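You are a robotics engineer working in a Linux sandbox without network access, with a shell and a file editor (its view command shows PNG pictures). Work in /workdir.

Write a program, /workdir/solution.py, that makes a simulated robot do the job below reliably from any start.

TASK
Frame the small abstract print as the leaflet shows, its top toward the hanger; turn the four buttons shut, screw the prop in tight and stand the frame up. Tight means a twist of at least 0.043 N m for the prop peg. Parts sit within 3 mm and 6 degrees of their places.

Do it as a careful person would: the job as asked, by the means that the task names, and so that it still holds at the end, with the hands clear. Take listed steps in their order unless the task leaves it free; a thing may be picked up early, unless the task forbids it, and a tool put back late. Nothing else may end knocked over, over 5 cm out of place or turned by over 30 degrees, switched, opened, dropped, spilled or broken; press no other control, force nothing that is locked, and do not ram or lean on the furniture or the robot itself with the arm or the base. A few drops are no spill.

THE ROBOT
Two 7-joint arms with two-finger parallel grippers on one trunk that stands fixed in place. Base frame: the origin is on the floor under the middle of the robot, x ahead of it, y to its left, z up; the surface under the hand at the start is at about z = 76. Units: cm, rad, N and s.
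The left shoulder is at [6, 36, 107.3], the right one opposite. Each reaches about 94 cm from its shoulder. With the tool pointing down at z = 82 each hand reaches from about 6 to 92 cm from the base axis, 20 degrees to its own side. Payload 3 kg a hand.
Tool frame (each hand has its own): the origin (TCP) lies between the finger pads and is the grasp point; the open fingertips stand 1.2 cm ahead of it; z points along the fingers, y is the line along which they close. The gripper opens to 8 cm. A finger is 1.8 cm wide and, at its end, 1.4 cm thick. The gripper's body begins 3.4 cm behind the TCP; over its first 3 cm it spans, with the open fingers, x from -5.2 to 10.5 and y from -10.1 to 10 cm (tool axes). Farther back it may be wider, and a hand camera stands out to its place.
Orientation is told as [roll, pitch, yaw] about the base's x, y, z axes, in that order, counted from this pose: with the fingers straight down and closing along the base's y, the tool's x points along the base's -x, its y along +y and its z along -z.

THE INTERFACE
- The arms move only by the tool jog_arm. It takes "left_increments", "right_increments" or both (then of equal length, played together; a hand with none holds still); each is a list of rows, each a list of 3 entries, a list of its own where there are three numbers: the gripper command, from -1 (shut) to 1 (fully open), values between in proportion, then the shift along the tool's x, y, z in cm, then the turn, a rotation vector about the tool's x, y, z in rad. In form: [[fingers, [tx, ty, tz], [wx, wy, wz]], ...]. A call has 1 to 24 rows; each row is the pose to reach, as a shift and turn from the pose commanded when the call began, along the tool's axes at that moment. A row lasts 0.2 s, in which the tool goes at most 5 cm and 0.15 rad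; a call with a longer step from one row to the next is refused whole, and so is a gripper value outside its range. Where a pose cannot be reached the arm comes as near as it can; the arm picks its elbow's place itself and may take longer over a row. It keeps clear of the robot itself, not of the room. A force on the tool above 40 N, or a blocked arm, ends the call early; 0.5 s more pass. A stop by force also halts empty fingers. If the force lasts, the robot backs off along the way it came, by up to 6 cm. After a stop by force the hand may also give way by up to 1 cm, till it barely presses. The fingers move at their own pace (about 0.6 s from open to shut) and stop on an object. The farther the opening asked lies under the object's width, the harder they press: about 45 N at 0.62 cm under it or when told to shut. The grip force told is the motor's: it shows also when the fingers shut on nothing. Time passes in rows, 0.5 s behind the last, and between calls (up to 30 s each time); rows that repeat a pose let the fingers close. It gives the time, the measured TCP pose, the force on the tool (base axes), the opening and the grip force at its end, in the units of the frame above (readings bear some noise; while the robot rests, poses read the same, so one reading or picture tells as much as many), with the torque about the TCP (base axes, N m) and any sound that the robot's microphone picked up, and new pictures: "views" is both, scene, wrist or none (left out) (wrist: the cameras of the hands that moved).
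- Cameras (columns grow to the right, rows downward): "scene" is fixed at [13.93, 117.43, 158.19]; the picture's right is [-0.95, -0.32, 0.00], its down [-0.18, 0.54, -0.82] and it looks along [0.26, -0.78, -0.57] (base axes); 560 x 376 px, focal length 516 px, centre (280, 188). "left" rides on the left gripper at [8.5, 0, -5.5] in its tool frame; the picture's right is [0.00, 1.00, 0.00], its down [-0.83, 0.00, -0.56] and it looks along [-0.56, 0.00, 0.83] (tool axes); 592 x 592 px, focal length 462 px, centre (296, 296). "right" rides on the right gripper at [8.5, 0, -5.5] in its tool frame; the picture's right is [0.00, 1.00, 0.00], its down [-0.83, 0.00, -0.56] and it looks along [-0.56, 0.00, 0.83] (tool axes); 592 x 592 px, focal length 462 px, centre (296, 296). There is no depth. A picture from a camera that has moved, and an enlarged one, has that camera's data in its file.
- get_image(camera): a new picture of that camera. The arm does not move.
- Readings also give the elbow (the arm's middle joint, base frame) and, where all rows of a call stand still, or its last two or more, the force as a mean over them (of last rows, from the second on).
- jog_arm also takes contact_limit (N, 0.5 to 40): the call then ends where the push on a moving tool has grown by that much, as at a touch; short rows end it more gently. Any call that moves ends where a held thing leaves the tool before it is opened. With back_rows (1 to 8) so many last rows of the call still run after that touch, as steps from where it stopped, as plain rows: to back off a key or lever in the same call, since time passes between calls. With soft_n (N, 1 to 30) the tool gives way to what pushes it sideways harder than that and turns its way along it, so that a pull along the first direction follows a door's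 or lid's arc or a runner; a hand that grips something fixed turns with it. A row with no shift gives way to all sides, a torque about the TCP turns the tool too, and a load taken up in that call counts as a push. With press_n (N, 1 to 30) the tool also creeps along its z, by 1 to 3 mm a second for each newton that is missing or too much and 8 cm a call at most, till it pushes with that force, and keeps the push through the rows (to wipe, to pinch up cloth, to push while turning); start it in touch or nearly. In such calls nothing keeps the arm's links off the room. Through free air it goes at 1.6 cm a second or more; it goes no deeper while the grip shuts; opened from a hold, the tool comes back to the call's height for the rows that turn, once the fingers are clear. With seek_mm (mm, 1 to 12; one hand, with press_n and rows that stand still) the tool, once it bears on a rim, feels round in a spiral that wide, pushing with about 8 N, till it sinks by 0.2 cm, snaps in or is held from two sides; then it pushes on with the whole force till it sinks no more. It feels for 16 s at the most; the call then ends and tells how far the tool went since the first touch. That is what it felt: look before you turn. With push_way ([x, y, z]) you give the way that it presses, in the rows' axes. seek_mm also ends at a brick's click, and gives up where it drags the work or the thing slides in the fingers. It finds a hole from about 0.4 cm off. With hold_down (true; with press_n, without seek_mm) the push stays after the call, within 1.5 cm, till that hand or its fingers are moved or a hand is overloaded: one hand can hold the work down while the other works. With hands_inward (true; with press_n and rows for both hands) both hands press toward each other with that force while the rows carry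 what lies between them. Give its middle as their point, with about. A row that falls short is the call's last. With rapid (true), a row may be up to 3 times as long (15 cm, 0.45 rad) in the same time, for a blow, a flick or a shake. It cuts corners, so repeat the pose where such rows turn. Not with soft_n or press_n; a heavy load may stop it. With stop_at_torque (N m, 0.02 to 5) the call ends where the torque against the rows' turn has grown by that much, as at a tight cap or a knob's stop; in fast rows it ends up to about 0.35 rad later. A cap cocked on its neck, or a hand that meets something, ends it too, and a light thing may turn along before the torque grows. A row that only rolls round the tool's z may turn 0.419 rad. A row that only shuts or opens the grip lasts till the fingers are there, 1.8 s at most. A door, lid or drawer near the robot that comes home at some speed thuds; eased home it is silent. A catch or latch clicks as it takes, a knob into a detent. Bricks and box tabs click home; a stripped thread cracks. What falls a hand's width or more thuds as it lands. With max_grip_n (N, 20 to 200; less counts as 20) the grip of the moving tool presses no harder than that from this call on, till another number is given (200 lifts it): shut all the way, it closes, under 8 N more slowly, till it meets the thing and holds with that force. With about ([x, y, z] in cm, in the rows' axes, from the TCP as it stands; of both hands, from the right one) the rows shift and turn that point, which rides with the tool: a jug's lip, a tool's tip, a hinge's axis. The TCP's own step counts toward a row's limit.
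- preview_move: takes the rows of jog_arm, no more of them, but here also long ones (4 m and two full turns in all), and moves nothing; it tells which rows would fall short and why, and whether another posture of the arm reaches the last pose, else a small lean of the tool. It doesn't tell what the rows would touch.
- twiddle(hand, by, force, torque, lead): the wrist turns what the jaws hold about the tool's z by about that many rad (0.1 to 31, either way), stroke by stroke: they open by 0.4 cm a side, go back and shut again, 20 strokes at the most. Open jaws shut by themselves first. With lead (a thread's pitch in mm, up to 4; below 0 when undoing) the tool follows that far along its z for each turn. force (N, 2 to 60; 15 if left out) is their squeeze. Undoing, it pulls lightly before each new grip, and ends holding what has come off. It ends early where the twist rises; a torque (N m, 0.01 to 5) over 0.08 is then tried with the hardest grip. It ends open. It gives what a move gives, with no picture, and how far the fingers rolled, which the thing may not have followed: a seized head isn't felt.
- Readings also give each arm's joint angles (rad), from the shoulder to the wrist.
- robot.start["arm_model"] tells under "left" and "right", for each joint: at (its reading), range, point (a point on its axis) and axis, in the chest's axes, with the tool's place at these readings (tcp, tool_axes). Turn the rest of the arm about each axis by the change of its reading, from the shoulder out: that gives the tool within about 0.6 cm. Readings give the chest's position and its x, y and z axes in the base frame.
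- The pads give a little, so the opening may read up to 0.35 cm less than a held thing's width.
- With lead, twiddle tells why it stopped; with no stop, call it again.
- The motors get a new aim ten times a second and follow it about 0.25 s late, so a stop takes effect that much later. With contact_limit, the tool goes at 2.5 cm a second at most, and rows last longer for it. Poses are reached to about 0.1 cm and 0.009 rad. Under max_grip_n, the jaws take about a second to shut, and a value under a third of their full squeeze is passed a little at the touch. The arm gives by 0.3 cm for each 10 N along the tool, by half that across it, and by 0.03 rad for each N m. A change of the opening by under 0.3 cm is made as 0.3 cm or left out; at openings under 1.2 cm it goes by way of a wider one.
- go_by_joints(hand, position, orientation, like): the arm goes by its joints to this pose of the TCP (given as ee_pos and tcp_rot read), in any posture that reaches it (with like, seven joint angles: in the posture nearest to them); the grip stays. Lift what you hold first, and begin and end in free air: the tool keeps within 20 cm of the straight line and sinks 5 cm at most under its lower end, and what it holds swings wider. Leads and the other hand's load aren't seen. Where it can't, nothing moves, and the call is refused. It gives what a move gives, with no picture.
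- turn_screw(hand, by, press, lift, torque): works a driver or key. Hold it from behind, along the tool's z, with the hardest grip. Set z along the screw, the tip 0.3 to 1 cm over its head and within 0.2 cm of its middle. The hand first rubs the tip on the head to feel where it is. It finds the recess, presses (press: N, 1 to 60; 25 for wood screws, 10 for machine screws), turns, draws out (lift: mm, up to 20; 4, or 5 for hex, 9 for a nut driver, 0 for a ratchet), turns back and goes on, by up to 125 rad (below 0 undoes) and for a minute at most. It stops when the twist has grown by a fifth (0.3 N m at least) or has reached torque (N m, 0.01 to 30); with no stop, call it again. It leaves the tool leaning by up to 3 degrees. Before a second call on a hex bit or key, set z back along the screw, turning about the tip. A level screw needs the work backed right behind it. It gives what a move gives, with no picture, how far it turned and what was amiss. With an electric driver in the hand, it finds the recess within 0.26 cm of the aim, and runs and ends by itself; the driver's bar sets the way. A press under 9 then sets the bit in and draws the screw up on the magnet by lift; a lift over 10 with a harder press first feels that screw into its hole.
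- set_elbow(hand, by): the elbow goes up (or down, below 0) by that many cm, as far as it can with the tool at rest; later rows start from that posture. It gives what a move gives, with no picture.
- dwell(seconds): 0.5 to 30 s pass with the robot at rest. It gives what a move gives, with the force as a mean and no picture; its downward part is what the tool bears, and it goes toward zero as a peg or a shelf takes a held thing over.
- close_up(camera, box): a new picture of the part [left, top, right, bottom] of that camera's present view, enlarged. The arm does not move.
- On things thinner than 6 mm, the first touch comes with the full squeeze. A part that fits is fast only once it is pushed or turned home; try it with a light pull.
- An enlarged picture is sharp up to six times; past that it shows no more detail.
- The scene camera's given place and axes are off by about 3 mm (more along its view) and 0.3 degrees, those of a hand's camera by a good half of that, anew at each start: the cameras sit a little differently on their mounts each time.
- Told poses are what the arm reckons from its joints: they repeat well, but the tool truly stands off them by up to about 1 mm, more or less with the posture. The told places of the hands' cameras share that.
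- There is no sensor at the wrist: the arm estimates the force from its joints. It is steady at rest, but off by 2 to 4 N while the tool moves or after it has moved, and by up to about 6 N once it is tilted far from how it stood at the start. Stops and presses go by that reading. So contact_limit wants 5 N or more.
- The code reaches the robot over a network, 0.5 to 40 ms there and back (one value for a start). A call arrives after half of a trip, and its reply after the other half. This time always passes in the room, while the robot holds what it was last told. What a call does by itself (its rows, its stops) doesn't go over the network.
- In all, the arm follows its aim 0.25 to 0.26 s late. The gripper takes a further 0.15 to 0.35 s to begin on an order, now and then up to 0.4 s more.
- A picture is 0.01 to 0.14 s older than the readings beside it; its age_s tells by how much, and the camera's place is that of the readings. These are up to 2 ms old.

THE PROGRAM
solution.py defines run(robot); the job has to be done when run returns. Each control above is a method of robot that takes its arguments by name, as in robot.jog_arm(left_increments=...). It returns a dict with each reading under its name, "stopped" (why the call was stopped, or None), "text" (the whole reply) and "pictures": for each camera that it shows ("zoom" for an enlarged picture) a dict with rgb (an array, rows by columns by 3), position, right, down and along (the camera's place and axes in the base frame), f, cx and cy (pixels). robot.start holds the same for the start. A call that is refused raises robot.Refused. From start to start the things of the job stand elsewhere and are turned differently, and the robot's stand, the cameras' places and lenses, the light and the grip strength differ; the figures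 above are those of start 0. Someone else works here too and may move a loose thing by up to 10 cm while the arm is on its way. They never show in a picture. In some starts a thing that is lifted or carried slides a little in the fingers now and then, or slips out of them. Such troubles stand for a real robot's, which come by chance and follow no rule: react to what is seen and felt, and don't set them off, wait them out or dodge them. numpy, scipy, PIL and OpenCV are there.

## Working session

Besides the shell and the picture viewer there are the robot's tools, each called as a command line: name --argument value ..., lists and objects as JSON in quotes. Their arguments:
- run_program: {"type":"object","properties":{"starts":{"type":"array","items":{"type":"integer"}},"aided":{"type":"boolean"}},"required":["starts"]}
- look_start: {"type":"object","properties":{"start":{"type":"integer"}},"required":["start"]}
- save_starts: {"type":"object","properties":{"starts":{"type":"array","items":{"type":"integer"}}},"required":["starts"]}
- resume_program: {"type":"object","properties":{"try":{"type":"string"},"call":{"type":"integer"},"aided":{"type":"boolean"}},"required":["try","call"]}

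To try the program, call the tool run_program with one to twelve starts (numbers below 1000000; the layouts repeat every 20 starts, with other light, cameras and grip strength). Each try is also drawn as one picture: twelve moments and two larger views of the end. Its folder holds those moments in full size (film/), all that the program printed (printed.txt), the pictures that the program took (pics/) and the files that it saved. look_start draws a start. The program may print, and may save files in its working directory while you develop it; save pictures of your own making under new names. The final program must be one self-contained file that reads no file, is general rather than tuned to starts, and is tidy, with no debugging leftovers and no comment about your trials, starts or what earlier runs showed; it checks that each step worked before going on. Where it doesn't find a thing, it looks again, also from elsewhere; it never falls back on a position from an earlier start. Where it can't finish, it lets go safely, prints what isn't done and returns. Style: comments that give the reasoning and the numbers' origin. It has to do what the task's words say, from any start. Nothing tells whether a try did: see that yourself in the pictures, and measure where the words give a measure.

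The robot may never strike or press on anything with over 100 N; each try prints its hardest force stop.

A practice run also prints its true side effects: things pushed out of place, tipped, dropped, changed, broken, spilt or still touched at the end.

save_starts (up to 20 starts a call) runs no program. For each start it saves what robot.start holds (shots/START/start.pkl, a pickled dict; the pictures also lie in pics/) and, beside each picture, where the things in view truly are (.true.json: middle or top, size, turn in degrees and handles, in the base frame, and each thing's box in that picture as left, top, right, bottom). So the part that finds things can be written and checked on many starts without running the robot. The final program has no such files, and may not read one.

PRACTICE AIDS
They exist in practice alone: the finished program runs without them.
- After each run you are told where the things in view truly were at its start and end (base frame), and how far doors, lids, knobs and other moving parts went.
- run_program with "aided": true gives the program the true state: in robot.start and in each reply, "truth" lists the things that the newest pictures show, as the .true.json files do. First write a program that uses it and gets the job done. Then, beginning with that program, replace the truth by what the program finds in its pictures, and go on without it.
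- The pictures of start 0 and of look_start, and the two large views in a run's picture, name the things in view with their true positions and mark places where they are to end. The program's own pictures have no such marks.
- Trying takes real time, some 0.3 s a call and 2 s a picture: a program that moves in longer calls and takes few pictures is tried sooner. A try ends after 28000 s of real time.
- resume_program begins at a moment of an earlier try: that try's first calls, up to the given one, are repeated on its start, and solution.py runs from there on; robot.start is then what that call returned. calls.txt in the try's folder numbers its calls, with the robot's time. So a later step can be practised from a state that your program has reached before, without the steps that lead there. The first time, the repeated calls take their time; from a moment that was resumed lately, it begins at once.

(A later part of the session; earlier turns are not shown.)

```bash
cd /workdir; wc -l src/*; cat src/a_core.py; cat dev/b.sh; cat dev/dbg.py
```

```text
  153 src/a_core.py
  300 src/b_vision.py
  668 src/c_steps.py
 1121 total
import math
from collections import namedtuple

import cv2
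import numpy as np
from scipy.optimize import least_squares
from scipy.spatial.transform import Rotation

# Lengths are in cm and angles in rad, in the base frame unless said otherwise.
X, Y, Z = np.eye(3)
deg = math.radians
DOWN = np.diag([-1.0, 1.0, -1.0])            # tool axes at roll = pitch = yaw = 0
CAMERA_AT = np.array([8.5, 0.0, -5.5])       # hand camera in the tool frame
CAMERA_AXES = np.array([[0, 1, 0], [-0.8274, 0, -0.5616], [-0.5616, 0, 0.8274]]).T
TIP = 1.2                                    # the fingertips stand this far ahead of the TCP


class Trouble(Exception):
    """A step did not work; the message says which."""


def unit(v):
    return np.asarray(v, float) / np.linalg.norm(v)


def turn(axis, angle):
    return Rotation.from_rotvec(unit(axis) * angle).as_matrix()


def rotvec(R):
    return Rotation.from_matrix(R).as_rotvec()


def wrap(angle, period=2 * math.pi):
    return (angle + period / 2) % period - period / 2


class Pose:
    """A rigid placement: origin p, axes in the columns of R."""

    def __init__(self, p, R=np.eye(3)):
        self.p, self.R = np.array(p, float), np.array(R, float)

    def __call__(self, points):
        return np.asarray(points, float) @ self.R.T + self.p

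    def __mul__(self, other):
        return Pose(self(other.p), self.R @ other.R)

    def inv(self):
        return Pose(-self.R.T @ self.p, self.R.T)

    def shifted(self, d):
        return Pose(self.p + d, self.R)

    def turned(self, axis, angle, about):
        Q = turn(axis, angle)
        return Pose(about + Q @ (self.p - about), Q @ self.R)

    @property
    def yaw(self):
        return math.atan2(self.R[1, 0], self.R[0, 0])


def nudge(v):
    """The pose of a shift v[:3] and a rotation vector v[3:]."""
    return Pose(v[:3], Rotation.from_rotvec(v[3:]).as_matrix())


def level(x, y, z, yaw):
    return Pose([x, y, z], turn(Z, yaw))


class Hand:
    """One arm with its gripper and camera."""

    def __init__(self, cell, name):
        self.cell, self.name = cell, name
        self.side = 1 if name == "left" else -1
        self.aim, self.asked = self.pose, self.read("opening")   # what was last commanded
        self.mount_error = Pose([0, 0, 0])                       # true camera in the told camera's axes

    def read(self, key):
        return self.cell.last[f"{self.name}_{key}"]

    @property
    def pose(self):
        return Pose(self.read("ee_pos"), Rotation.from_euler("xyz", self.read("tcp_rot")).as_matrix() @ DOWN)

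    def rows(self, poses, openings):
        steps = [self.aim.inv() * pose for pose in poses]
        return [[float(np.clip(w / 4 - 1, -1, 1)), s.p.tolist(), rotvec(s.R).tolist()] for s, w in zip(steps, openings)]

    def follow(self, poses, openings=None, **options):
        """Go through the poses, one row each. Returns why the arm stopped early, or None."""
        openings = [self.asked] * len(poses) if openings is None else openings
        for i in range(0, len(poses), 24):
            rows = self.rows(poses[i:i + 24], openings[i:i + 24])
            reply = self.cell.call("jog_arm", **{f"{self.name}_increments": rows}, **options)
            self.aim, self.asked = poses[i + len(rows) - 1], openings[i + len(rows) - 1]
            if reply["stopped"] or "out of reach" in reply["text"]:
                self.aim = self.pose
                return reply["stopped"] or "out of reach"
        return None

    def move(self, *goals, step=4.0, **options):
        """Go to the goals in turn, in straight lines."""
        return self.follow([q for a, b in zip((self.aim,) + goals, goals) for q in line(a, b, step)], **options)

    def swing(self, goal, like):
        """Go to the goal by the joints, in the posture nearest to `like`."""
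        try:
            self.cell.call("go_by_joints", hand=self.name, position=goal.p.tolist(), like=like,
                           orientation=Rotation.from_matrix(goal.R @ DOWN).as_euler("xyz").tolist())
            self.aim = goal
        except self.cell.robot.Refused:
            pass    # nothing has moved, and the posture it has will serve

    def jaws(self, opening, **options):
        return self.follow([self.aim], [opening], **options)


def close(a, b, shift, angle):
    return np.linalg.norm(a.p - b.p) < shift and np.linalg.norm(rotvec(a.R.T @ b.R)) < angle


def line(a, b, step):
    """Poses from a (left out) to b, in steps that a row allows (5 cm, 0.15 rad)."""
    w = rotvec(b.R @ a.R.T)
    n = max(1, math.ceil(np.linalg.norm(b.p - a.p) / step), math.ceil(np.linalg.norm(w) / 0.13))
    return [Pose(a.p + (b.p - a.p) * s, Rotation.from_rotvec(w * s).as_matrix() @ a.R) for s in np.arange(1, n + 1) / n]


class Cell:
    """The robot and its newest readings."""

    def __init__(self, robot):
        self.robot, self.last = robot, robot.start
        self.left, self.right = Hand(self, "left"), Hand(self, "right")

    def call(self, name, **arguments):
        reply = getattr(self.robot, name)(**arguments)
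        if "left_ee_pos" in reply:
            self.last = reply
        return reply


def camera_pose(eye, target, down=X):
    """The tool pose that puts its camera at eye, looking at target, with the picture's down toward `down`."""
    along = unit(np.subtract(target, eye))
    down = unit(down - along * (down @ along))
    R = np.array([np.cross(down, along), down, along]).T @ CAMERA_AXES.T
    return Pose(np.asarray(eye) - R @ CAMERA_AT, R)
#!/bin/sh
# usage: b.sh [extra dev file]   (dev build);  b.sh final
cd /workdir
if [ "$1" = final ]; then cat src/*.py > solution.py
elif [ -n "$1" ]; then cat src/*.py dev/dbg.py dev/$1.py > solution.py
else cat src/*.py dev/dbg.py > solution.py; fi
python3 -m py_compile solution.py


# ---- dev only
import pickle, sys, traceback
np.set_printoptions(precision=2,suppress=True,linewidth=200)
TRUTH={}; LOG=open('log.txt','w',buffering=1); NC=[0]; QMAX={}
def log(*a): print(*a,file=LOG)
SHORT={'small photo frame':'frame','small pane':'pane','window mount':'mount','small abstract print':'print','small backing board':'backing','prop peg':'peg','pane board':'paneB','print board':'printB'}
_call=Cell.call
def _logged(self,name,**k):
    o=_call(self,name,**k); NC[0]+=1
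    for t in o.get('truth',None) or []:
        old=TRUTH.get(t['name']); TRUTH[t['name']]=t
        if t['name'] in SHORT and (old is None or np.abs(np.subtract(old['centre'],t['centre'])).max()>0.15 or abs(old['yaw']-t['yaw'])>1):
            log('      T',SHORT[t['name']],t['centre'],t['yaw'],t['tilt'],t['foot_top_z'])
    f=sys._getframe(1); names=[]
    while f and len(names)<3:
        n=f.f_code.co_name
        if n not in('follow','move','go','jaws','_fl','w','look','picture','<lambda>','swing','run','_run'): names.append(n)
        if n=='run': break
        f=f.f_back
    h=k.get('hand') or k.get('camera') or ('left' if 'left_increments' in k else 'right')
    if name in('get_image','close_up'): log(NC[0],'pic',h,'<'.join(names))
    else:
        r=lambda key:o[h+'_'+key]
        log(NC[0],h[0],name[:3],'<'.join(names[:2]),np.array(r('ee_pos')),'F',np.array(r('ft_force')),'w',r('opening'),'q',np.round(r('joint angles'),1).tolist(),o.get('stopped') or '')
    if name=='twiddle': log('   ',[l for l in o['text'].split('\n') if not l.startswith(('left_','right_','chest','clock','picture'))])
    if o.get('stopped') and not set(names)&{'feel','screw_in_peg'}: print(NC[0],'STOP',names[:2],o['stopped'][:80])
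    return o
Cell.call=_logged
_follow=Hand.follow
def _fl(self,poses,*a,**k):
    r=_follow(self,poses,*a,**k)
    if r=='out of reach':
        t=self.cell.last['text']; m=[l for l in t.split('\n') if 'reach' in l or 'short' in l][:1]
        print(NC[0],'SHORT',self.name,poses[-1].p.round(1),self.pose.p.round(1),str(m)[55:200]); log('   SHORT',m)
    return r
Hand.follow=_fl
def spy(owner,name,show):
    f=getattr(owner,name) if owner else globals()[name]
    def w(*a,**k):
        r=f(*a,**k); show(r,*a); return r
    setattr(owner,name,w) if owner else globals().__setitem__(name,w)
def ps(p): return '%s %.2f'%(p.p,math.degrees(p.yaw))
spy(None,'fit',lambda r,v,m,g,*a: log('    fit',m.__name__,ps(r[0]),'d',(g.inv()*r[0]).p,np.degrees(rotvec((g.inv()*r[0]).R)),r[1]))
spy(None,'best_supported',lambda r,*a: (log('    sup',ps(r[0]),r[1]),NOTE.append('tilt %.0f/%.2f'%(math.degrees(math.acos(r[0].R[2,2])),r[1]))))
NOTE=[]
spy(Job,'feel',lambda r,*a: (log('    feel %.2f'%r),NOTE.append('%.2f'%r)))
spy(Job,'peg_miss',lambda r,*a: (log('    pegmiss',r),NOTE.append('pm%.2f'%np.linalg.norm(r))))
spy(Job,'pinch_up',lambda r,*a: NOTE.append('pinch'+('' if r else ' FAILED')))
def _lu(r,self,hand,w,m,place,held):
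    d=(held.inv()*r); NOTE.append('slid(%.2f %.2f %.1f)'%(d.p[0],d.p[1],math.degrees(d.yaw)) if np.abs(d.p[:2]).max()>0.2 or abs(d.yaw)>0.015 else '')
spy(Job,'line_up',_lu)
spy(Job,'turn_button',lambda r,self,*a: NOTE.append('b%.0f'%math.degrees(self.frame.yaw)))
_run=run
def run(robot):
    try: _run(robot)
    except Exception: print(traceback.format_exc()[-900:])
    print(' '.join(NOTE))
```

```bash
cd /workdir; sed -n 1,420p src/c_steps.py
```

```text
# ---------------------------------------------------------------- handling
LEDGE = -1.25         # the rebate's floor, from the frame's back
BOSS_TOP = LEDGE + 4 * THICK + BOSS_HEIGHT
PINCH_PITCH = deg(57)
OVERLAP = 1.15        # so much of the 1.75 cm pad takes hold of a plate
CARRY_TILT = deg(42)  # a plate held by its faces keeps the wide gripper body clear of the table from here up
PEG_TOP = 8.6         # of the peg screwed home, over the frame's back
HANDOVER = deg(50)
STANDING = deg(108)
HARD, LIGHT = 200, 20
NEAREST = 37          # x at which a hand still passes in front of its own shoulder
BODY_CORNER = np.array([0, PLATE[1] + 9.5, 0])   # where the gripper's body comes lowest while it pinches a plate
BODY_ROOM = 3.2                                  # it is 2 cm to either side there


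def tool_down(point, yaw):
    return Pose(point, turn(Z, yaw) @ DOWN)


def under_edge(edge, inward, pitch, opening, overlap, camera):
    """The tool pose, pitched down toward `inward`, whose lower pad bears on `edge` at `overlap` from its tip."""
    z = inward * math.cos(pitch) - Z * math.sin(pitch)
    x = np.cross(Z, inward)
    x *= np.sign(x @ camera)
    up = inward * math.sin(pitch) + Z * math.cos(pitch)
    return Pose(edge + up * opening / 2 + z * (overlap - TIP), np.array([x, np.cross(z, x), z]).T)


def slant_gap(slant):
    """The opening at which one pad is on a plate's edge and the other's tip on its face."""
    return OVERLAP * math.tan(slant) + THICK / math.cos(slant)


def entering(frame, seat, tilt, gap, height):
    """A plate with its left side raised by tilt, its low edge `gap` from the rebate's right wall and `height` over seat."""
    return frame * Pose([0, gap - REBATE[1], seat + height], turn(X, tilt)) * Pose([0, PLATE[1], THICK])


def raised(foot, angle):
    """The frame tilted up by angle, with its bottom on the table at foot."""
    return foot * Pose(Z * FRAME_DEPTH / 2 * abs(math.cos(angle)), turn(Y, angle)) * Pose([-FRAME[0], 0, FRAME_DEPTH / 2])


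def check_arrow(view, picture):
    """The dark arrow on the print's back has the barbs of its head 2.5 cm from the middle, toward the top."""
    top, bottom = (view.colour(picture, [x, 1.5, 0], [0.3, 0.3]).sum() for x in (-2.5, 2.5))
    if top > 0.8 * bottom:
        raise Trouble("the arrow on the print does not point to the hanger")


def flat(pose, z):
    return level(*pose.p[:2], z, pose.yaw)


class Job:
    def __init__(self, robot):
        self.cell = Cell(robot)
        self.left, self.right = self.cell.left, self.cell.right
        self.frame = None      # as last seen
        self.places = {}       # the plates on their rails, as last seen
        self.laid = 0          # plates in the frame

    # ------------------------------------------------------------ moving
    def go(self, hand, *goals, step=4.0):
        """Move through free air; a stop or a pose out of reach is trouble."""
        stopped = hand.move(*goals, step=step)
        if stopped:
            raise Trouble(f"the {hand.name} arm did not get to {goals[-1].p.round(1)}: {stopped}")
        if not close(hand.aim, hand.pose, 0.15, 0.012):   # free, it comes closer than that to its true aim
            hand.aim = hand.pose

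    def home(self, hand):
        """Out to the side, where the other hand does not meet it, and short of the lamp."""
        return camera_pose([28, 50 * hand.side, 124], [46, 50 * hand.side, TABLE])

    def unwind(self, hand):
        """Go back to the plain posture, elbow up, from which each joint has room to turn.

        The hand may swing 20 cm wide on the way, so the left one first leaves the side where the lamp hangs.
        """
        free = self.home(hand).shifted(Y * (-38 if hand is self.left else 14))
        hand.move(free)
        hand.swing(free, [-0.5 * (hand is self.left), -0.6, 0, 2.3, 0, 1.6, 0])

    def park(self, hand):
        if not close(hand.aim, self.home(hand), 0.01, 0.01):
            self.unwind(hand)
            hand.move(self.home(hand))

    def farthest(self, hand, y, radius):
        """The x at which a point at y lies that far from the hand's shoulder."""
        return 6 + math.sqrt(radius ** 2 - (y - 36 * hand.side) ** 2)

    def hand_for(self, *points):
        """The hand that has all the points nearest to the middle of its reach."""
        return min((self.left, self.right), key=lambda hand: max(abs(math.dist(p[:2], (6, 36 * hand.side)) - 52) for p in points))

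    def other(self, hand):
        return self.right if hand is self.left else self.left

    def holds(self, hand, width):
        return width * 0.5 < hand.read("opening") < width + 0.25

    # ------------------------------------------------------------ looking
    def picture(self, hand):
        return View(self.cell.call("get_image", camera=hand.name)["pictures"][hand.name], hand.mount_error)

    def look(self, hand, eye, target, down=X):
        hand.move(camera_pose(eye, target, down))
        return self.picture(hand)

    def look_down(self, hand, part, aside=(0, 0)):
        """A picture from 34 cm over the part, or from as near to there as the arm reaches well."""
        return self.look(hand, [np.clip(part.p[0] - 2 + aside[0], 28, 52), part.p[1] + aside[1], TABLE + 37], part.p)

    def find(self, hand, part, guess, reach):
        """Search for the part from high up, from one viewpoint after another."""
        hand.asked = 8
        for dx, dy in ((0, 0), (-12, 0), (12, 0), (0, -12), (0, 12)):
            target = guess.p + [dx, dy, 0]
            view = self.look(hand, [np.clip(target[0] - 20, 26, 45), target[1], TABLE + 52], target)
            pose, hits = fit_loosely(view, part.edges, search(view, part, guess, reach))
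            if sound(hits) and hits.min() > 0.5:
                return flat(pose, guess.p[2])
        raise Trouble(f"the {part.name} is nowhere to be seen")

    def measure(self, hand, part, guess, look):
        """The part's exact pose in a picture that look(guess) takes; if it has gone from there, it is sought first."""
        for _ in range(3):
            view = look(guess)
            pose, hits = fit(view, part.edges, guess)
            if sound(hits):
                return pose, view
            other = self.other(hand)
            if other.asked > 0:
                self.park(other)
            guess = self.find(hand, part, guess, 12)
        raise Trouble(f"the {part.name} does not show clearly")

    def measure_plate(self, hand, part, aside=(0, 0)):
        self.places[part.name], view = self.measure(hand, part, self.places[part.name], lambda at: self.look_down(hand, at, aside))
        return self.places[part.name], view

    def measure_frame(self, hand, look):
        frame, view = self.measure(hand, THE_FRAME if self.laid < 4 else THE_FULL_FRAME, self.frame, look)
        self.frame = frame if abs(wrap(frame.yaw - self.frame.yaw)) < math.pi / 2 else frame * in_plane(0, 0, math.pi)
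        return view

    def inspect_frame(self, hand):
        return self.measure_frame(hand, lambda frame: self.look_down(hand, frame))

    def watch_frame(self, hand):
        """Measure the frame from the hand's own side, where it can stay while the other hand works."""
        def look(frame):
            aside = frame.R[:, 1] * hand.side
            eye = frame.p + aside * 18 + Z * 33
            return self.look(hand, [min(eye[0], 62), *eye[1:]], frame.p + Z * 4, aside)
        return self.measure_frame(hand, look)

    def calibrate(self, hand):
        """Find how the hand's camera sits on its mount, by looking at the frame from all round."""
        self.frame = self.find(hand, THE_FRAME, self.frame, 12)
        views = [self.look_down(hand, self.frame)]
        for yaw in (80, 0, -80)[::hand.side]:
            way = turn(Z, deg(yaw)) @ X
            views.append(self.look(hand, self.frame.p - way * 17 + Z * 31, self.frame.p, way))
        hand.mount_error, self.frame = calibrate(views, self.frame)
        self.park(hand)

    # ------------------------------------------------------------ the frame
    def survey(self):
        """The frame lies between two boards: pane and mount on its left, print, backing and peg on its right."""
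        self.park(self.right)
        self.park(self.left)
        self.frame = self.find(self.left, THE_FRAME, level(52, 10, TABLE + FRAME_DEPTH, 0), 28)
        self.park(self.left)
        x, y = self.frame.p[:2]
        picture = self.find(self.right, THE_PRINT, level(x - 7, y - 21, ON_RAILS, 0), 14)
        self.park(self.right)
        mount = self.find(self.left, THE_MOUNT, level(picture.p[0], y + 19, ON_RAILS, 0), 12)
        self.park(self.left)
        # On each board the two plates lie 16 cm apart.
        self.places = {THE_PANE.name: mount * in_plane(0, 16, 0), THE_MOUNT.name: mount,
                       THE_PRINT.name: picture, THE_BACKING.name: picture * in_plane(0, -16, 0)}
        self.bench = np.array([picture.p[0], (picture.p[1] + mount.p[1]) / 2])
        self.calibrate(self.right)
        self.calibrate(self.left)

    def place_frame(self):
        """Lay the frame between the boards, hanger toward the robot, far enough back to leave room to pinch the print."""
        hand, corner = self.left, self.places[THE_PRINT.name](BODY_CORNER)
        goal = level(corner[0] + FRAME[0] + BODY_ROOM - 1.2, self.bench[1], TABLE + FRAME_DEPTH, 0)
        for _ in range(4):
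            view = self.inspect_frame(hand)
            top, bottom = (view.coolness(self.frame, [end * (FRAME[0] + REBATE[0]) / 2, 0, 0], [0.25, 1.5]) for end in (-1, 1))
            if bottom < top:    # the hanger is brass
                self.frame = self.frame * in_plane(0, 0, math.pi)
            if close(self.frame, goal, 1.0, deg(4)):
                return
            self.move_frame(hand, goal)
        raise Trouble("the frame could not be laid in place")

    def move_frame(self, hand, goal):
        """Carry the frame by its near rail. To turn round it has to rise over the boards' rails."""
        end = min((-1, 1), key=lambda s: self.frame([s, 0, 0])[0])
        half_turn = end == 1
        rail = self.frame([end * (FRAME[0] + REBATE[0]) / 2, 0, TIP + LEDGE + self.laid * THICK + 0.2])
        grip = tool_down(rail, wrap(self.frame.yaw, math.pi) + hand.side * math.pi / 2 * (1 if half_turn else -1))
        hand.asked = 3.0
        self.go(hand, grip.shifted(Z * 8), grip.shifted(Z * 2))
        if not hand.move(grip, step=0.4, contact_limit=12):
            hand.jaws(0, max_grip_n=HARD)
        if self.holds(hand, FRAME[0] - REBATE[0]):
            held, start = self.frame.inv() * grip, self.frame.shifted(Z * (4.5 if half_turn else 0.3))
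            angle = wrap(goal.yaw - self.frame.yaw + math.pi / 2 * half_turn) - math.pi / 2 * half_turn
            steps = np.linspace(0, 1, 31 if half_turn else 11)
            if not (hand.move(start * held, step=1.5)
                    or hand.follow([start.turned(Z, angle * s, start.p).shifted((goal.p - self.frame.p) * s) * held for s in steps])):
                hand.move(goal * held, step=0.6)
            self.frame = flat(hand.pose * held.inv(), goal.p[2])
        hand.jaws(3)
        self.go(hand, hand.aim.shifted(Z * 10))

    def pull_frame(self):
        """Draw the frame forward, with the fingertips behind its near rail, to where it will have room to stand."""
        x, y = self.bench
        within_reach = self.farthest(self.right, y, 76) - BOSS   # the right hand brings backing and peg
        goal = max(min(x, within_reach), x - 7, 35)
        for _ in range(3):
            if self.frame.p[0] < goal + 1.5:
                return
            hook = tool_down(self.frame([1.3 - REBATE[0], 0, LEDGE + self.laid * THICK + TIP]), self.frame.yaw)
            way = X * (goal - self.frame.p[0])
            hand = self.hand_for(hook.p, hook.p + way)
            self.park(self.other(hand))
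            hand.asked = 8
            self.go(hand, hook.shifted(Z * 8), hook.shifted(Z))
            hand.move(hook.shifted(-Z * 0.1), step=0.3)
            hand.move(hand.aim.shifted(way - X * 0.4), step=1)
            self.go(hand, hand.aim.shifted(X * 0.2 + Z * 10))
            self.frame = self.frame.shifted(way)
            self.inspect_frame(hand)
        raise Trouble("the frame could not be drawn forward")

    # ------------------------------------------------------------ the plates
    def pinch_up(self, hand, plate, along, camera):
        """Close on the plate's left edge from aslant, one pad under it, and raise that edge till the pads lie flat."""
        inward = -plate.R[:, 1]
        edge = plate([along, PLATE[1], -THICK])
        up = inward * math.sin(PINCH_PITCH) + Z * math.cos(PINCH_PITCH)
        hand.asked = slant_gap(PINCH_PITCH) + 0.7
        # The upper tip lands 1 mm before the lower pad, which alone would shove the plate away.
        start = under_edge(edge - up * 0.45, inward, PINCH_PITCH, hand.asked, OVERLAP, camera)
        back = -start.R[:, 2]
        if camera @ X > 0:    # the wrist has the room to turn half round only clockwise
            self.go(hand, tool_down(start.p + Z * 16, -math.pi / 2))
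        self.go(hand, start.shifted(back * 3 + Z * 8), start.shifted(back * 3))
        hand.follow([start.shifted(back * d) for d in (2, 1.2, 0.6, 0.2, 0)])
        hand.jaws(0, max_grip_n=HARD)
        if hand.read("opening") < slant_gap(PINCH_PITCH) / 2:
            return False
        radius = PLATE[1] + 5    # to the far ends of the rails

        def rolled(s):
            tilt, pitch = CARRY_TILT * s, PINCH_PITCH + (CARRY_TILT - PINCH_PITCH) * s
            at = edge + radius * (Z * math.sin(tilt) + inward * (1 - math.cos(tilt)))
            return under_edge(at, inward, pitch, slant_gap(pitch - tilt), OVERLAP, camera)
        # Slowest at first, where the wedge is steep and the fingers have far to follow.
        hand.follow([rolled(s) for s in np.linspace(0, 1, 37)[1:] ** 1.3])
        hand.move(hand.aim.shifted(Z * 5), step=1.5)
        return self.holds(hand, THICK)

    def turn_over(self, hand):
        """Roll the plate half round. Only on the way to the hand's own side has the wrist room for all of that."""
        start = Pose([*hand.aim.p[:2], TABLE + 23], hand.aim.R)
        end = np.array([max(start.p[0], NEAREST + 3), self.frame.p[1] + 22, start.p[2]])
        self.go(hand, start, *[start.turned(start.R[:, 2], -math.pi * s, start.p).shifted((end - start.p) * s ** 2) for s in (0.25, 0.5, 0.75, 1)])

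    def in_hand(self, hand, watcher, model, held):
        """How the plate lies in the hand, as the watcher sees it. The pads keep it in its plane."""
        for _ in range(3):
            view, found = self.picture(watcher), []
            for reach in (0.8, 2):
                plate, hits = fit(view, model, hand.pose * held, reach, deg(5) * reach, np.array([5, 5, 0.1, 0.01, 0.01, 1]))
                # The gripper hides up to half of a plate, and the pane shows only against the table. A piece of
                # an end and a long side place it. Had it slid farther than the pads are long, it would be gone.
                end, side = hits.reshape(2, 2).max(1)
                if end >= 0.3 and side >= 0.5 and np.linalg.norm((plate * held.inv()).p - hand.pose.p) < 1.5:
                    found.append((hits.mean() - 0.1 * reach, hand.pose.inv() * plate))
            if found:
                return max(found, key=lambda candidate: candidate[0])[1], view
            watcher.move(watcher.aim.shifted([3, 2 * watcher.side, 0]))
        raise Trouble("the plate does not show in the hand")

    def hover(self, hand, watcher, model, place, held):
        """Carry the plate to its place over the frame and look how it lies in the hand."""
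        goal = place * held.inv()
        self.go(hand, Pose([max(hand.aim.p[0], NEAREST), goal.p[1], max(goal.p[2], hand.aim.p[2])], goal.R), goal)
        return self.in_hand(hand, watcher, model, held)

    def line_up(self, hand, watcher, model, place, held):
        """Bring the plate to the place, well within its 1 mm of play lengthwise, and return how it then rides on the aim.

        The arm sticks on tiny moves, so it corrects by coming anew from above; and the plate may slide
        between the pads at any time, so each round ends with a look.
        """
        bias = in_plane(0, 0, 0)
        for _ in range(6):
            aim = place * bias * held.inv()
            self.go(hand, aim.shifted(Z * 1.5), aim, aim, step=1)
            lag = place.inv() * hand.pose * held
            bias = in_plane(-0.6 * lag.p[0], 0, -0.6 * lag.yaw) * bias
            held = self.in_hand(hand, watcher, model, held)[0]
            miss = place.inv() * hand.pose * held
            if abs(miss.p[0]) < 0.045 and abs(miss.yaw) < deg(0.35) and np.linalg.norm(miss.p[1:]) < 0.25:
                break
        return hand.aim.inv() * place * Pose([0, *miss.p[1:]])

    def lay_in(self, model, along, check=None):
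        """Set the pinched plate's low edge in the rebate, let it down on the lower finger, and draw that out."""
        hand, inward, seat = self.left, -self.frame.R[:, 1], LEDGE + self.laid * THICK
        place = entering(self.frame, seat, CARRY_TILT, 0.5, 6)
        held = under_edge(place([along, PLATE[1], -THICK]), inward, CARRY_TILT, THICK, OVERLAP, -X).inv() * place
        held, view = self.hover(hand, self.right, model, place, held)
        if check:
            check(view, hand.pose * held)
        held = self.line_up(hand, self.right, model, entering(self.frame, seat, CARRY_TILT, 0.5, 0.5 - seat), held)
        hand.move(*[entering(self.frame, seat, CARRY_TILT, gap, 0.1) * held.inv() for gap in (0.5, 0.2)], step=0.3)
        along = self.frame.inv()(hand.aim.p)[0]
        overlap = TIP - held([0, PLATE[1], -THICK])[2]

        def lowered(tilt, pitch, opening, overlap):
            edge = entering(self.frame, seat, tilt, THICK * math.sin(tilt), 0)([along, PLATE[1], -THICK])
            return under_edge(edge, inward, pitch, opening, overlap, -X)
        hand.jaws(1.5)
        end_pitch, end_overlap = deg(70), 0.7
        end_tilt = math.asin((0.25 + 1.35 * math.cos(end_pitch) + end_overlap * math.sin(end_pitch) - seat) / (2 * PLATE[1]))
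        stages = np.linspace([deg(39), CARRY_TILT, 1.5, overlap], [end_tilt, end_pitch, 9.5, end_overlap], 17)[1:]
        stages[:, 2] = np.minimum(stages[:, 2], 5.5)
        hand.follow([lowered(*stage) for stage in stages], stages[:, 2])
        hand.move(hand.aim.shifted(-inward * 1.0), step=0.15)
        self.go(hand, hand.aim.shifted(Z * 4))

    def feel(self, hand, x):
        """How far over its seat the top plate lies at x, felt with the open fingertips near its two sides."""
        seat = LEDGE + self.laid * THICK
        touch = tool_down(self.frame([x, 0, seat + TIP]), self.frame.yaw)
        hand.asked = 7.6
        self.go(hand, Pose([*hand.aim.p[:2], touch.p[2] + 2.5 - seat], hand.aim.R), touch.shifted(Z * (2 - seat)), touch.shifted(Z * (0.6 - seat)))
        hand.follow([touch.shifted(Z * z) for z in np.r_[np.arange(0.5 - seat, 0.2, -0.1), np.arange(0.2, -0.11, -0.05)]], contact_limit=6)
        return hand.pose.p[2] - touch.p[2]

    def settle(self, hand, part):
        """Check that the plate lies flat on its seat; one that has caught on the rim is rubbed in."""
        self.laid += 1
        for _ in range(3):
            for x in (min(4.5, self.farthest(hand, self.frame.p[1], 78) - self.frame.p[0]), -4.5):
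                if self.feel(hand, x) > 0.15:
                    break
            else:
                self.go(hand, hand.aim.shifted(Z * 10))
                return
            here = hand.aim
            hand.move(*[here.shifted(self.frame.R @ [dx, dy, 0]) for dx, dy in ((0, -0.3), (-0.4, -0.3), (0.4, -0.3), (0, 0.2))], step=0.15, press_n=5)
        raise Trouble(f"the {part.name} does not lie flat in the frame")

    def pick_by_edge(self, part, aside, camera):
        """Pinch the plate at its middle, or as far short of it as keeps the gripper's body off the frame. Returns where."""
        hand = self.left
        for _ in range(3):
            self.unwind(hand)
            plate, _ = self.measure_plate(hand, part, aside)
            x, y, _ = self.frame.inv()(plate(BODY_CORNER))
            along = np.clip(-FRAME[0] - BODY_ROOM - x, -3, 0) if abs(y) < FRAME[1] + 8 else 0
            if self.pinch_up(hand, plate, along, camera):
                return along
            hand.jaws(3)
            self.go(hand, hand.aim.shifted(-hand.aim.R[:, 2] * 3))
            self.go(hand, tool_down(hand.aim.p + Z * 10, -math.pi / 2 * (camera @ X > 0)))
        raise Trouble(f"the {part.name} could not be picked up")

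    def put_pane(self):
        along = self.pick_by_edge(THE_PANE, (-12, -12), -X)
        self.watch_frame(self.right)
        self.lay_in(cool_edges, along)
        self.settle(self.left, THE_PANE)

    def put_mount(self):
        """The mount is held across its border, one finger through the window."""
        hand, seat, tilt = self.left, LEDGE + THICK, deg(9)
        self.unwind(hand)
        for _ in range(3):
            mount, _ = self.measure_plate(hand, THE_MOUNT)
            # Close before the shoulder the elbow cannot fold enough, so there the wrist is kept farther out.
            near = np.interp(mount.p[0], [31, 39], [1, 0])
            grip = mount * Pose([2.7 * near, (PLATE[1] + WINDOW[1]) / 2, TIP - THICK - 0.25 + 0.17 * near], turn(Y, deg(12) * near) @ DOWN)
            hand.asked = 3.2
            self.go(hand, grip.shifted(Z * 8), grip.shifted(Z * 1.5))
            if not hand.move(grip, step=0.4, contact_limit=8):
                hand.jaws(0, max_grip_n=LIGHT)
            self.go(hand, grip.shifted(Z * 6), step=1.5)
            if self.holds(hand, PLATE[1] - WINDOW[1]):
                break
        else:
            raise Trouble("the window mount could not be picked up")
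        self.watch_frame(self.right)
        held, _ = self.hover(hand, self.right, mount_edges, entering(self.frame, seat, tilt, 0.5, 6), grip.inv() * mount)
        held = self.line_up(hand, self.right, mount_edges, entering(self.frame, seat, tilt, 0.4, 0.5 - seat), held)
        low = math.asin((0.45 - seat) / (2 * PLATE[1]))
        hand.move(*[entering(self.frame, seat, *at) * held.inv() for at in ((tilt, 0.4, 0.1), (tilt, 0.05, 0.1), (low, 0, 0.05))], step=0.25)
        hand.jaws(3.2)
        self.go(hand, hand.aim.shifted(Z * 3))
        self.settle(hand, THE_MOUNT)

    def put_print(self):
        """The print lies face up with its top away from the robot: a half roll brings it face down, top to the hanger."""
        self.park(self.right)
        hand = self.left
```

```bash
cd /workdir; sed -n 420,668p src/c_steps.py
```

```text
        hand = self.left
        along = self.pick_by_edge(THE_PRINT, (0, 8), X)
        self.turn_over(hand)
        self.watch_frame(self.right)
        self.lay_in(plain_edges, -along, check_arrow)
        self.settle(hand, THE_PRINT)

    def put_backing(self):
        """The backing is held by its boss."""
        hand, seat, tilt = self.right, LEDGE + 3 * THICK, deg(5)
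        self.park(self.left)
        self.watch_frame(hand)
        self.pull_frame()
        self.park(self.left)
        for _ in range(3):
            backing, view = self.measure_plate(hand, THE_BACKING)
            grip = tool_down(backing([BOSS, 0, TIP + 0.25]), backing.yaw)
            hand.asked = 4
            self.go(hand, grip.shifted(Z * 9), grip.shifted(Z * 1.5))
            if not hand.move(grip, step=0.4, contact_limit=8):
                hand.jaws(0, max_grip_n=HARD)
            self.go(hand, grip.shifted(Z * 5), step=1.5)
            if self.holds(hand, 2 * BOSS_RADIUS):
                break
        else:
            raise Trouble("the backing could not be picked up")
        self.watch_frame(self.left)
        held, _ = self.hover(hand, self.left, backing_edges, entering(self.frame, seat, tilt, 0.5, 5), grip.inv() * backing)
        held = self.line_up(hand, self.left, backing_edges, entering(self.frame, seat, tilt, 0.4, 0.5 - seat), held)
        stages = (tilt, 0.4, 0), (tilt, -0.05, 0), (tilt, 0.05, 0), (0, 0.05, -0.1)
        hand.move(*[entering(self.frame, seat, *at) * held.inv() for at in stages], step=0.2)
        hand.jaws(4)
        self.go(hand, hand.aim.shifted(Z * 3))
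        self.settle(hand, THE_BACKING)

    # ------------------------------------------------------------ buttons, peg, standing up
    def turn_buttons(self):
        buttons = [np.array([5.25 * end, 7.2 * side, 0]) for side in (-1, 1) for end in (1, -1)]
        hand = self.hand_for(*self.frame(buttons))
        self.park(self.right)
        self.park(self.left)
        self.inspect_frame(hand)
        for button in buttons:
            angle = 0.0
            for _ in range(3):
                yaw = self.turn_button(hand, button, angle)
                self.inspect_frame(hand)
                angle = angle if yaw is None else wrap(yaw - self.frame.yaw)
                if angle > deg(84):
                    break
            else:
                raise Trouble("a button could not be turned shut")
        self.park(hand)

    def turn_button(self, hand, button, angle):
        """Turn the button by its tab from angle to square across the rail. Returns the tab's heading, if it was held."""
        pivot, yaw = self.frame(button), self.frame.yaw + angle
        back = -math.pi if hand is self.left else 0    # the left wrist has little room anticlockwise
        grip = tool_down(pivot - turn(Z, yaw) @ X * 1.3 * np.sign(button[1]) + Z * (0.55 + TIP), yaw + back)
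        between = tool_down(grip.p + Z * 12, yaw + back / 2)
        hand.asked = 2.0
        self.go(hand, between, grip.shifted(Z * 4), grip.shifted(Z * 1.2))
        if not hand.move(grip, step=0.4, contact_limit=10):
            hand.jaws(0, max_grip_n=HARD)
        heading = None
        if self.holds(hand, 0.3):
            # The button is stiff enough to swing the frame, so the frame is pressed on the table through it.
            # It still gives by about 2 degrees.
            hand.follow([grip] * 4 + [grip.turned(Z, a, pivot) for a in np.linspace(0, deg(92) - angle, 14)], press_n=18)
            hand.aim = hand.pose
            heading = Pose(pivot, hand.pose.R @ DOWN).yaw - back
        # The arm has given 7 mm under the push; that is taken back before the fingers open.
        hand.follow([hand.aim.shifted(Z * 0.7)] * 4, [hand.asked] * 3 + [2.0])
        self.go(hand, hand.aim.shifted(Z * 4), between)
        return heading

    def pick_peg(self, hand):
        """Take the peg by its top. The jaws centre it one way, so the camera looks along the other."""
        foot = np.array([*self.places[THE_BACKING.name]([12.8, 8, 0])[:2], TABLE + 0.6])
        hand.asked = 8
        for reach, way in ((3, 1), (12, 2), (3, 1), (12, 2.5), (3, 1)):
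            peg, share = find_peg(self.look(hand, foot + [0, -11 * way, PEG_LENGTH + 14 * way], foot + Z * 5, Y), foot, reach)
            if share < 0.8:
                continue
            foot[:2] = peg.p[:2]
            if way > 1:
                continue
            grip = Pose(peg(Z * (PEG_LENGTH - 1)), turn(Y, math.asin(peg.R[0, 2])) @ DOWN)
            up = -grip.R[:, 2]
            hand.asked = 4
            self.go(hand, grip.shifted(up * 6), grip.shifted(up * 2.5))
            if not hand.move(grip, step=0.5, contact_limit=8):
                hand.jaws(0, max_grip_n=HARD)
            self.go(hand, grip.shifted(up), step=0.3)
            self.go(hand, grip.shifted(up * 7), step=1)
            if self.holds(hand, 2 * PEG_RADIUS):
                return Pose(Z * (PEG_LENGTH - 1), DOWN)
            hand.asked = 8
        raise Trouble("the peg could not be picked up")

    def peg_miss(self, held):
        """The way from the peg's tip to the hole. Each camera sees both, and gives the part of it across its view."""
        boss, rows, sizes = Pose(self.frame([BOSS, 0, BOSS_TOP])), [], []
        for hand in (self.left, self.right):
            view = self.picture(hand)
            hole, rim = fit(view, boss_edges, boss, 0.6, 0, FLAT * [1, 1, 1, 1, 1, 1e-5])
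            peg, shank = fit(view, shank_edges, self.right.pose * held, 0.6, 0, np.array([0.2, 0.2, 1e-3, 0.03, 0.03, 1e-5]))
            if rim.mean() < 0.5 or shank.mean() < 0.5:
                raise Trouble("the peg and the boss do not show clearly")
            rows.append(unit(np.cross(Z, view.camera.p - hole.p))[:2])
            sizes.append(rows[-1] @ (hole.p - peg.p)[:2])
        return np.r_[np.linalg.solve(rows, sizes), 0]

    def screw_in_peg(self):
        hand = self.right
        held = self.pick_peg(hand)
        self.watch_frame(self.left)
        # Turned by 15 degrees, the gripper's wide body does not hide the peg from the left camera.
        over = Pose(self.frame([BOSS, 0, BOSS_HEIGHT + 1.2]), turn(Z, -deg(15))) * held.inv()
        self.go(hand, Pose([*over.p[:2], hand.aim.p[2]], over.R))
        for allowed in np.linspace(0.06, 0.15, 8):
            self.go(hand, over.shifted(Z * 1.5), over, over, step=1)
            miss = self.peg_miss(held)
            if np.linalg.norm(miss) < allowed:
                self.go(hand, over.shifted(-Z * 1.0), step=0.3)
                hand.follow([hand.aim] * 8, press_n=7)
                hand.aim = hand.pose
                miss = self.peg_miss(held)
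                # In the hole's mouth the tip stands 2 mm under the boss's top.
                if np.linalg.norm(miss) < 0.25 and self.frame.inv()((hand.pose * held).p)[2] < BOSS_TOP - 0.08:
                    break
            over = over.shifted(miss * 0.8)
        else:
            raise Trouble("the peg did not find its hole")
        # The thread has a pitch of 1 mm and about four turns. 0.065 N m is half as much again as is asked.
        rolled = []
        for _ in range(5):
            reply = self.cell.call("twiddle", hand=hand.name, by=16, force=20, torque=0.065, lead=1.0)
            hand.aim, hand.asked = hand.pose, hand.read("opening")
            rolled.append(reply["fingers rolled"])
            if reply["stopped"] and rolled[-1] < 0.5:
                break
        else:
            raise Trouble("the peg did not come tight")
        hand.jaws(4)
        self.go(hand, hand.aim.shifted(Z * 8), step=2)
        self.park(hand)

    def tip_up(self, slant):
        """Tip the frame up by its peg with the left hand, and let the right one take a rail by its faces.

        Returns the frame's pose then and the right hand's grip on it, or None with the frame laid down again.
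        """
        left, right = self.left, self.right
        self.watch_frame(left)
        self.park(left)
        foot = level(*self.frame([FRAME[0], 0, 0])[:2], TABLE, self.frame.yaw)
        # Pads square to the tipping would let the peg turn between them under the frame's weight, so they
        # stand aslant. The hand leans back at first, as it will lean forward in the end.
        on_peg = Pose([BOSS, 0, PEG_TOP - 1.8], turn(Z, -slant) @ turn(Y, -deg(42)) @ DOWN)
        grip = self.frame * on_peg
        left.asked = 4
        self.go(left, grip.shifted(-grip.R[:, 2] * 4 + Z * 8), grip.shifted(-grip.R[:, 2] * 4))
        if not left.move(grip, step=0.5, contact_limit=8):
            left.jaws(0, max_grip_n=HARD)
        if self.holds(left, 2 * PEG_RADIUS):
            arc = [raised(foot, a) * on_peg for a in np.linspace(0, HANDOVER, 21)]
            left.follow(arc[1:])
            taken = self.take_rail(foot, on_peg)
            if taken:
                return taken
            self.park(right)
            left.follow(arc[::-1])
        left.jaws(4)
        self.go(left, left.aim.shifted(-left.aim.R[:, 2] * 4), left.aim.shifted(-left.aim.R[:, 2] * 4 + Z * 10))
        return None

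    def take_rail(self, foot, on_peg):
        right = self.right
        # Far off, the right hand comes from a little behind; near the robot its elbow cannot fold that far.
        slant = np.interp(foot.p[0], [48, 60], [0, deg(20)])
        on_rail = Pose([2 - FRAME[0], 0.6 - FRAME[1], -FRAME_DEPTH / 2], turn(Z, -slant) @ np.array([-X, Z, Y]).T)
        grip = raised(foot, HANDOVER - deg(3)) * on_rail
        back = -grip.R[:, 2]
        right.asked = 8
        self.go(right, grip.shifted(back * 10 + Z * 8 + X * max(46 - grip.p[0], 0)), grip.shifted(back * 8))
        # The peg gives a little between the pads, so the frame lags behind the hand.
        lags = [Pose(on_peg.p, turn(Y, -lag)) * Pose(-on_peg.p) for lag in np.radians(np.arange(-3, 15, 0.5))]
        tilted, share = best_supported(self.picture(right), flank_edges, [self.left.pose * on_peg.inv() * lag for lag in lags])
        if share < 0.3:
            return None
        grip = tilted * on_rail
        self.go(right, grip.shifted(back * 3))
        if not right.move(grip, step=0.5, contact_limit=10):
            right.jaws(0, max_grip_n=HARD)
        if self.holds(right, FRAME_DEPTH):
            return tilted, on_rail
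        right.jaws(8)
        self.go(right, grip.shifted(back * 8))
        return None

    def stand_up(self):
        """The left hand tips the frame up till the right one can take it over and stand it."""
        left, right = self.left, self.right
        taken = self.tip_up(deg(45)) or self.tip_up(deg(60)) or self.tip_up(deg(45))
        if not taken:
            raise Trouble("the frame could not be tipped up")
        tilted, on_rail = taken
        left.jaws(4)
        self.go(left, left.aim.shifted(-left.aim.R[:, 2] * 4))
        left.move(left.aim.shifted([-4, 6, 12]))
        self.park(left)
        start = level(*tilted([FRAME[0], 0, -FRAME_DEPTH / 2])[:2], TABLE, self.frame.yaw)
        angle = math.acos(tilted.R[2, 2])
        shift = X * min(self.bench[0] + 11 - start.p[0], 0)   # the peg has to end short of the leaflet
        right.follow([raised(start.shifted(shift * s + Z * 0.2), angle + (STANDING - angle) * s) * on_rail for s in np.linspace(0, 1, 21)])
        right.move(right.aim.shifted(-Z * 0.2), step=0.1)
        right.follow([right.aim] * 3, [2.6, 3.2, 8])
        self.go(right, right.aim.shifted(-right.aim.R[:, 2] * 8), step=1.5)
        stands = [raised(start.shifted(shift + X * d), STANDING + deg(1)) for d in np.arange(-1.5, 1.6, 0.15)]
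        if best_supported(self.picture(right), flank_edges, stands)[1] < 0.3:
            raise Trouble("the frame does not stand")
        self.go(right, right.aim.shifted(Z * 10 - Y * 5))
        self.park(right)

    def let_go(self):
        """Set down whatever a hand holds, right where it is, and take the hands away."""
        for hand in (self.right, self.left):
            hand.aim = hand.pose
            if hand.asked == 0 and hand.read("opening") > 0.1:
                hand.move(hand.aim.shifted(Z * (TABLE + 2 - hand.aim.p[2])), step=0.25, contact_limit=5)
                hand.jaws(hand.read("opening") + 1.5)
            hand.move(hand.aim.shifted(Z * max(TABLE + 30 - hand.aim.p[2], 0)), step=2)
            self.park(hand)


def run(robot):
    job = Job(robot)
    steps = [("finding the parts", job.survey), ("laying the frame ready", job.place_frame), ("the pane", job.put_pane),
             ("the window mount", job.put_mount), ("the print", job.put_print), ("the backing", job.put_backing),
             ("the buttons", job.turn_buttons), ("the peg", job.screw_in_peg), ("standing the frame up", job.stand_up)]
    for i, (_, step) in enumerate(steps):
        try:
            step()
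        except (Trouble, robot.Refused) as trouble:
            print(f"Stopped: {trouble}. Not done: {', '.join(name for name, _ in steps[i:])}.")
            job.let_go()
            return
    print("The print is framed and the frame stands.")
```

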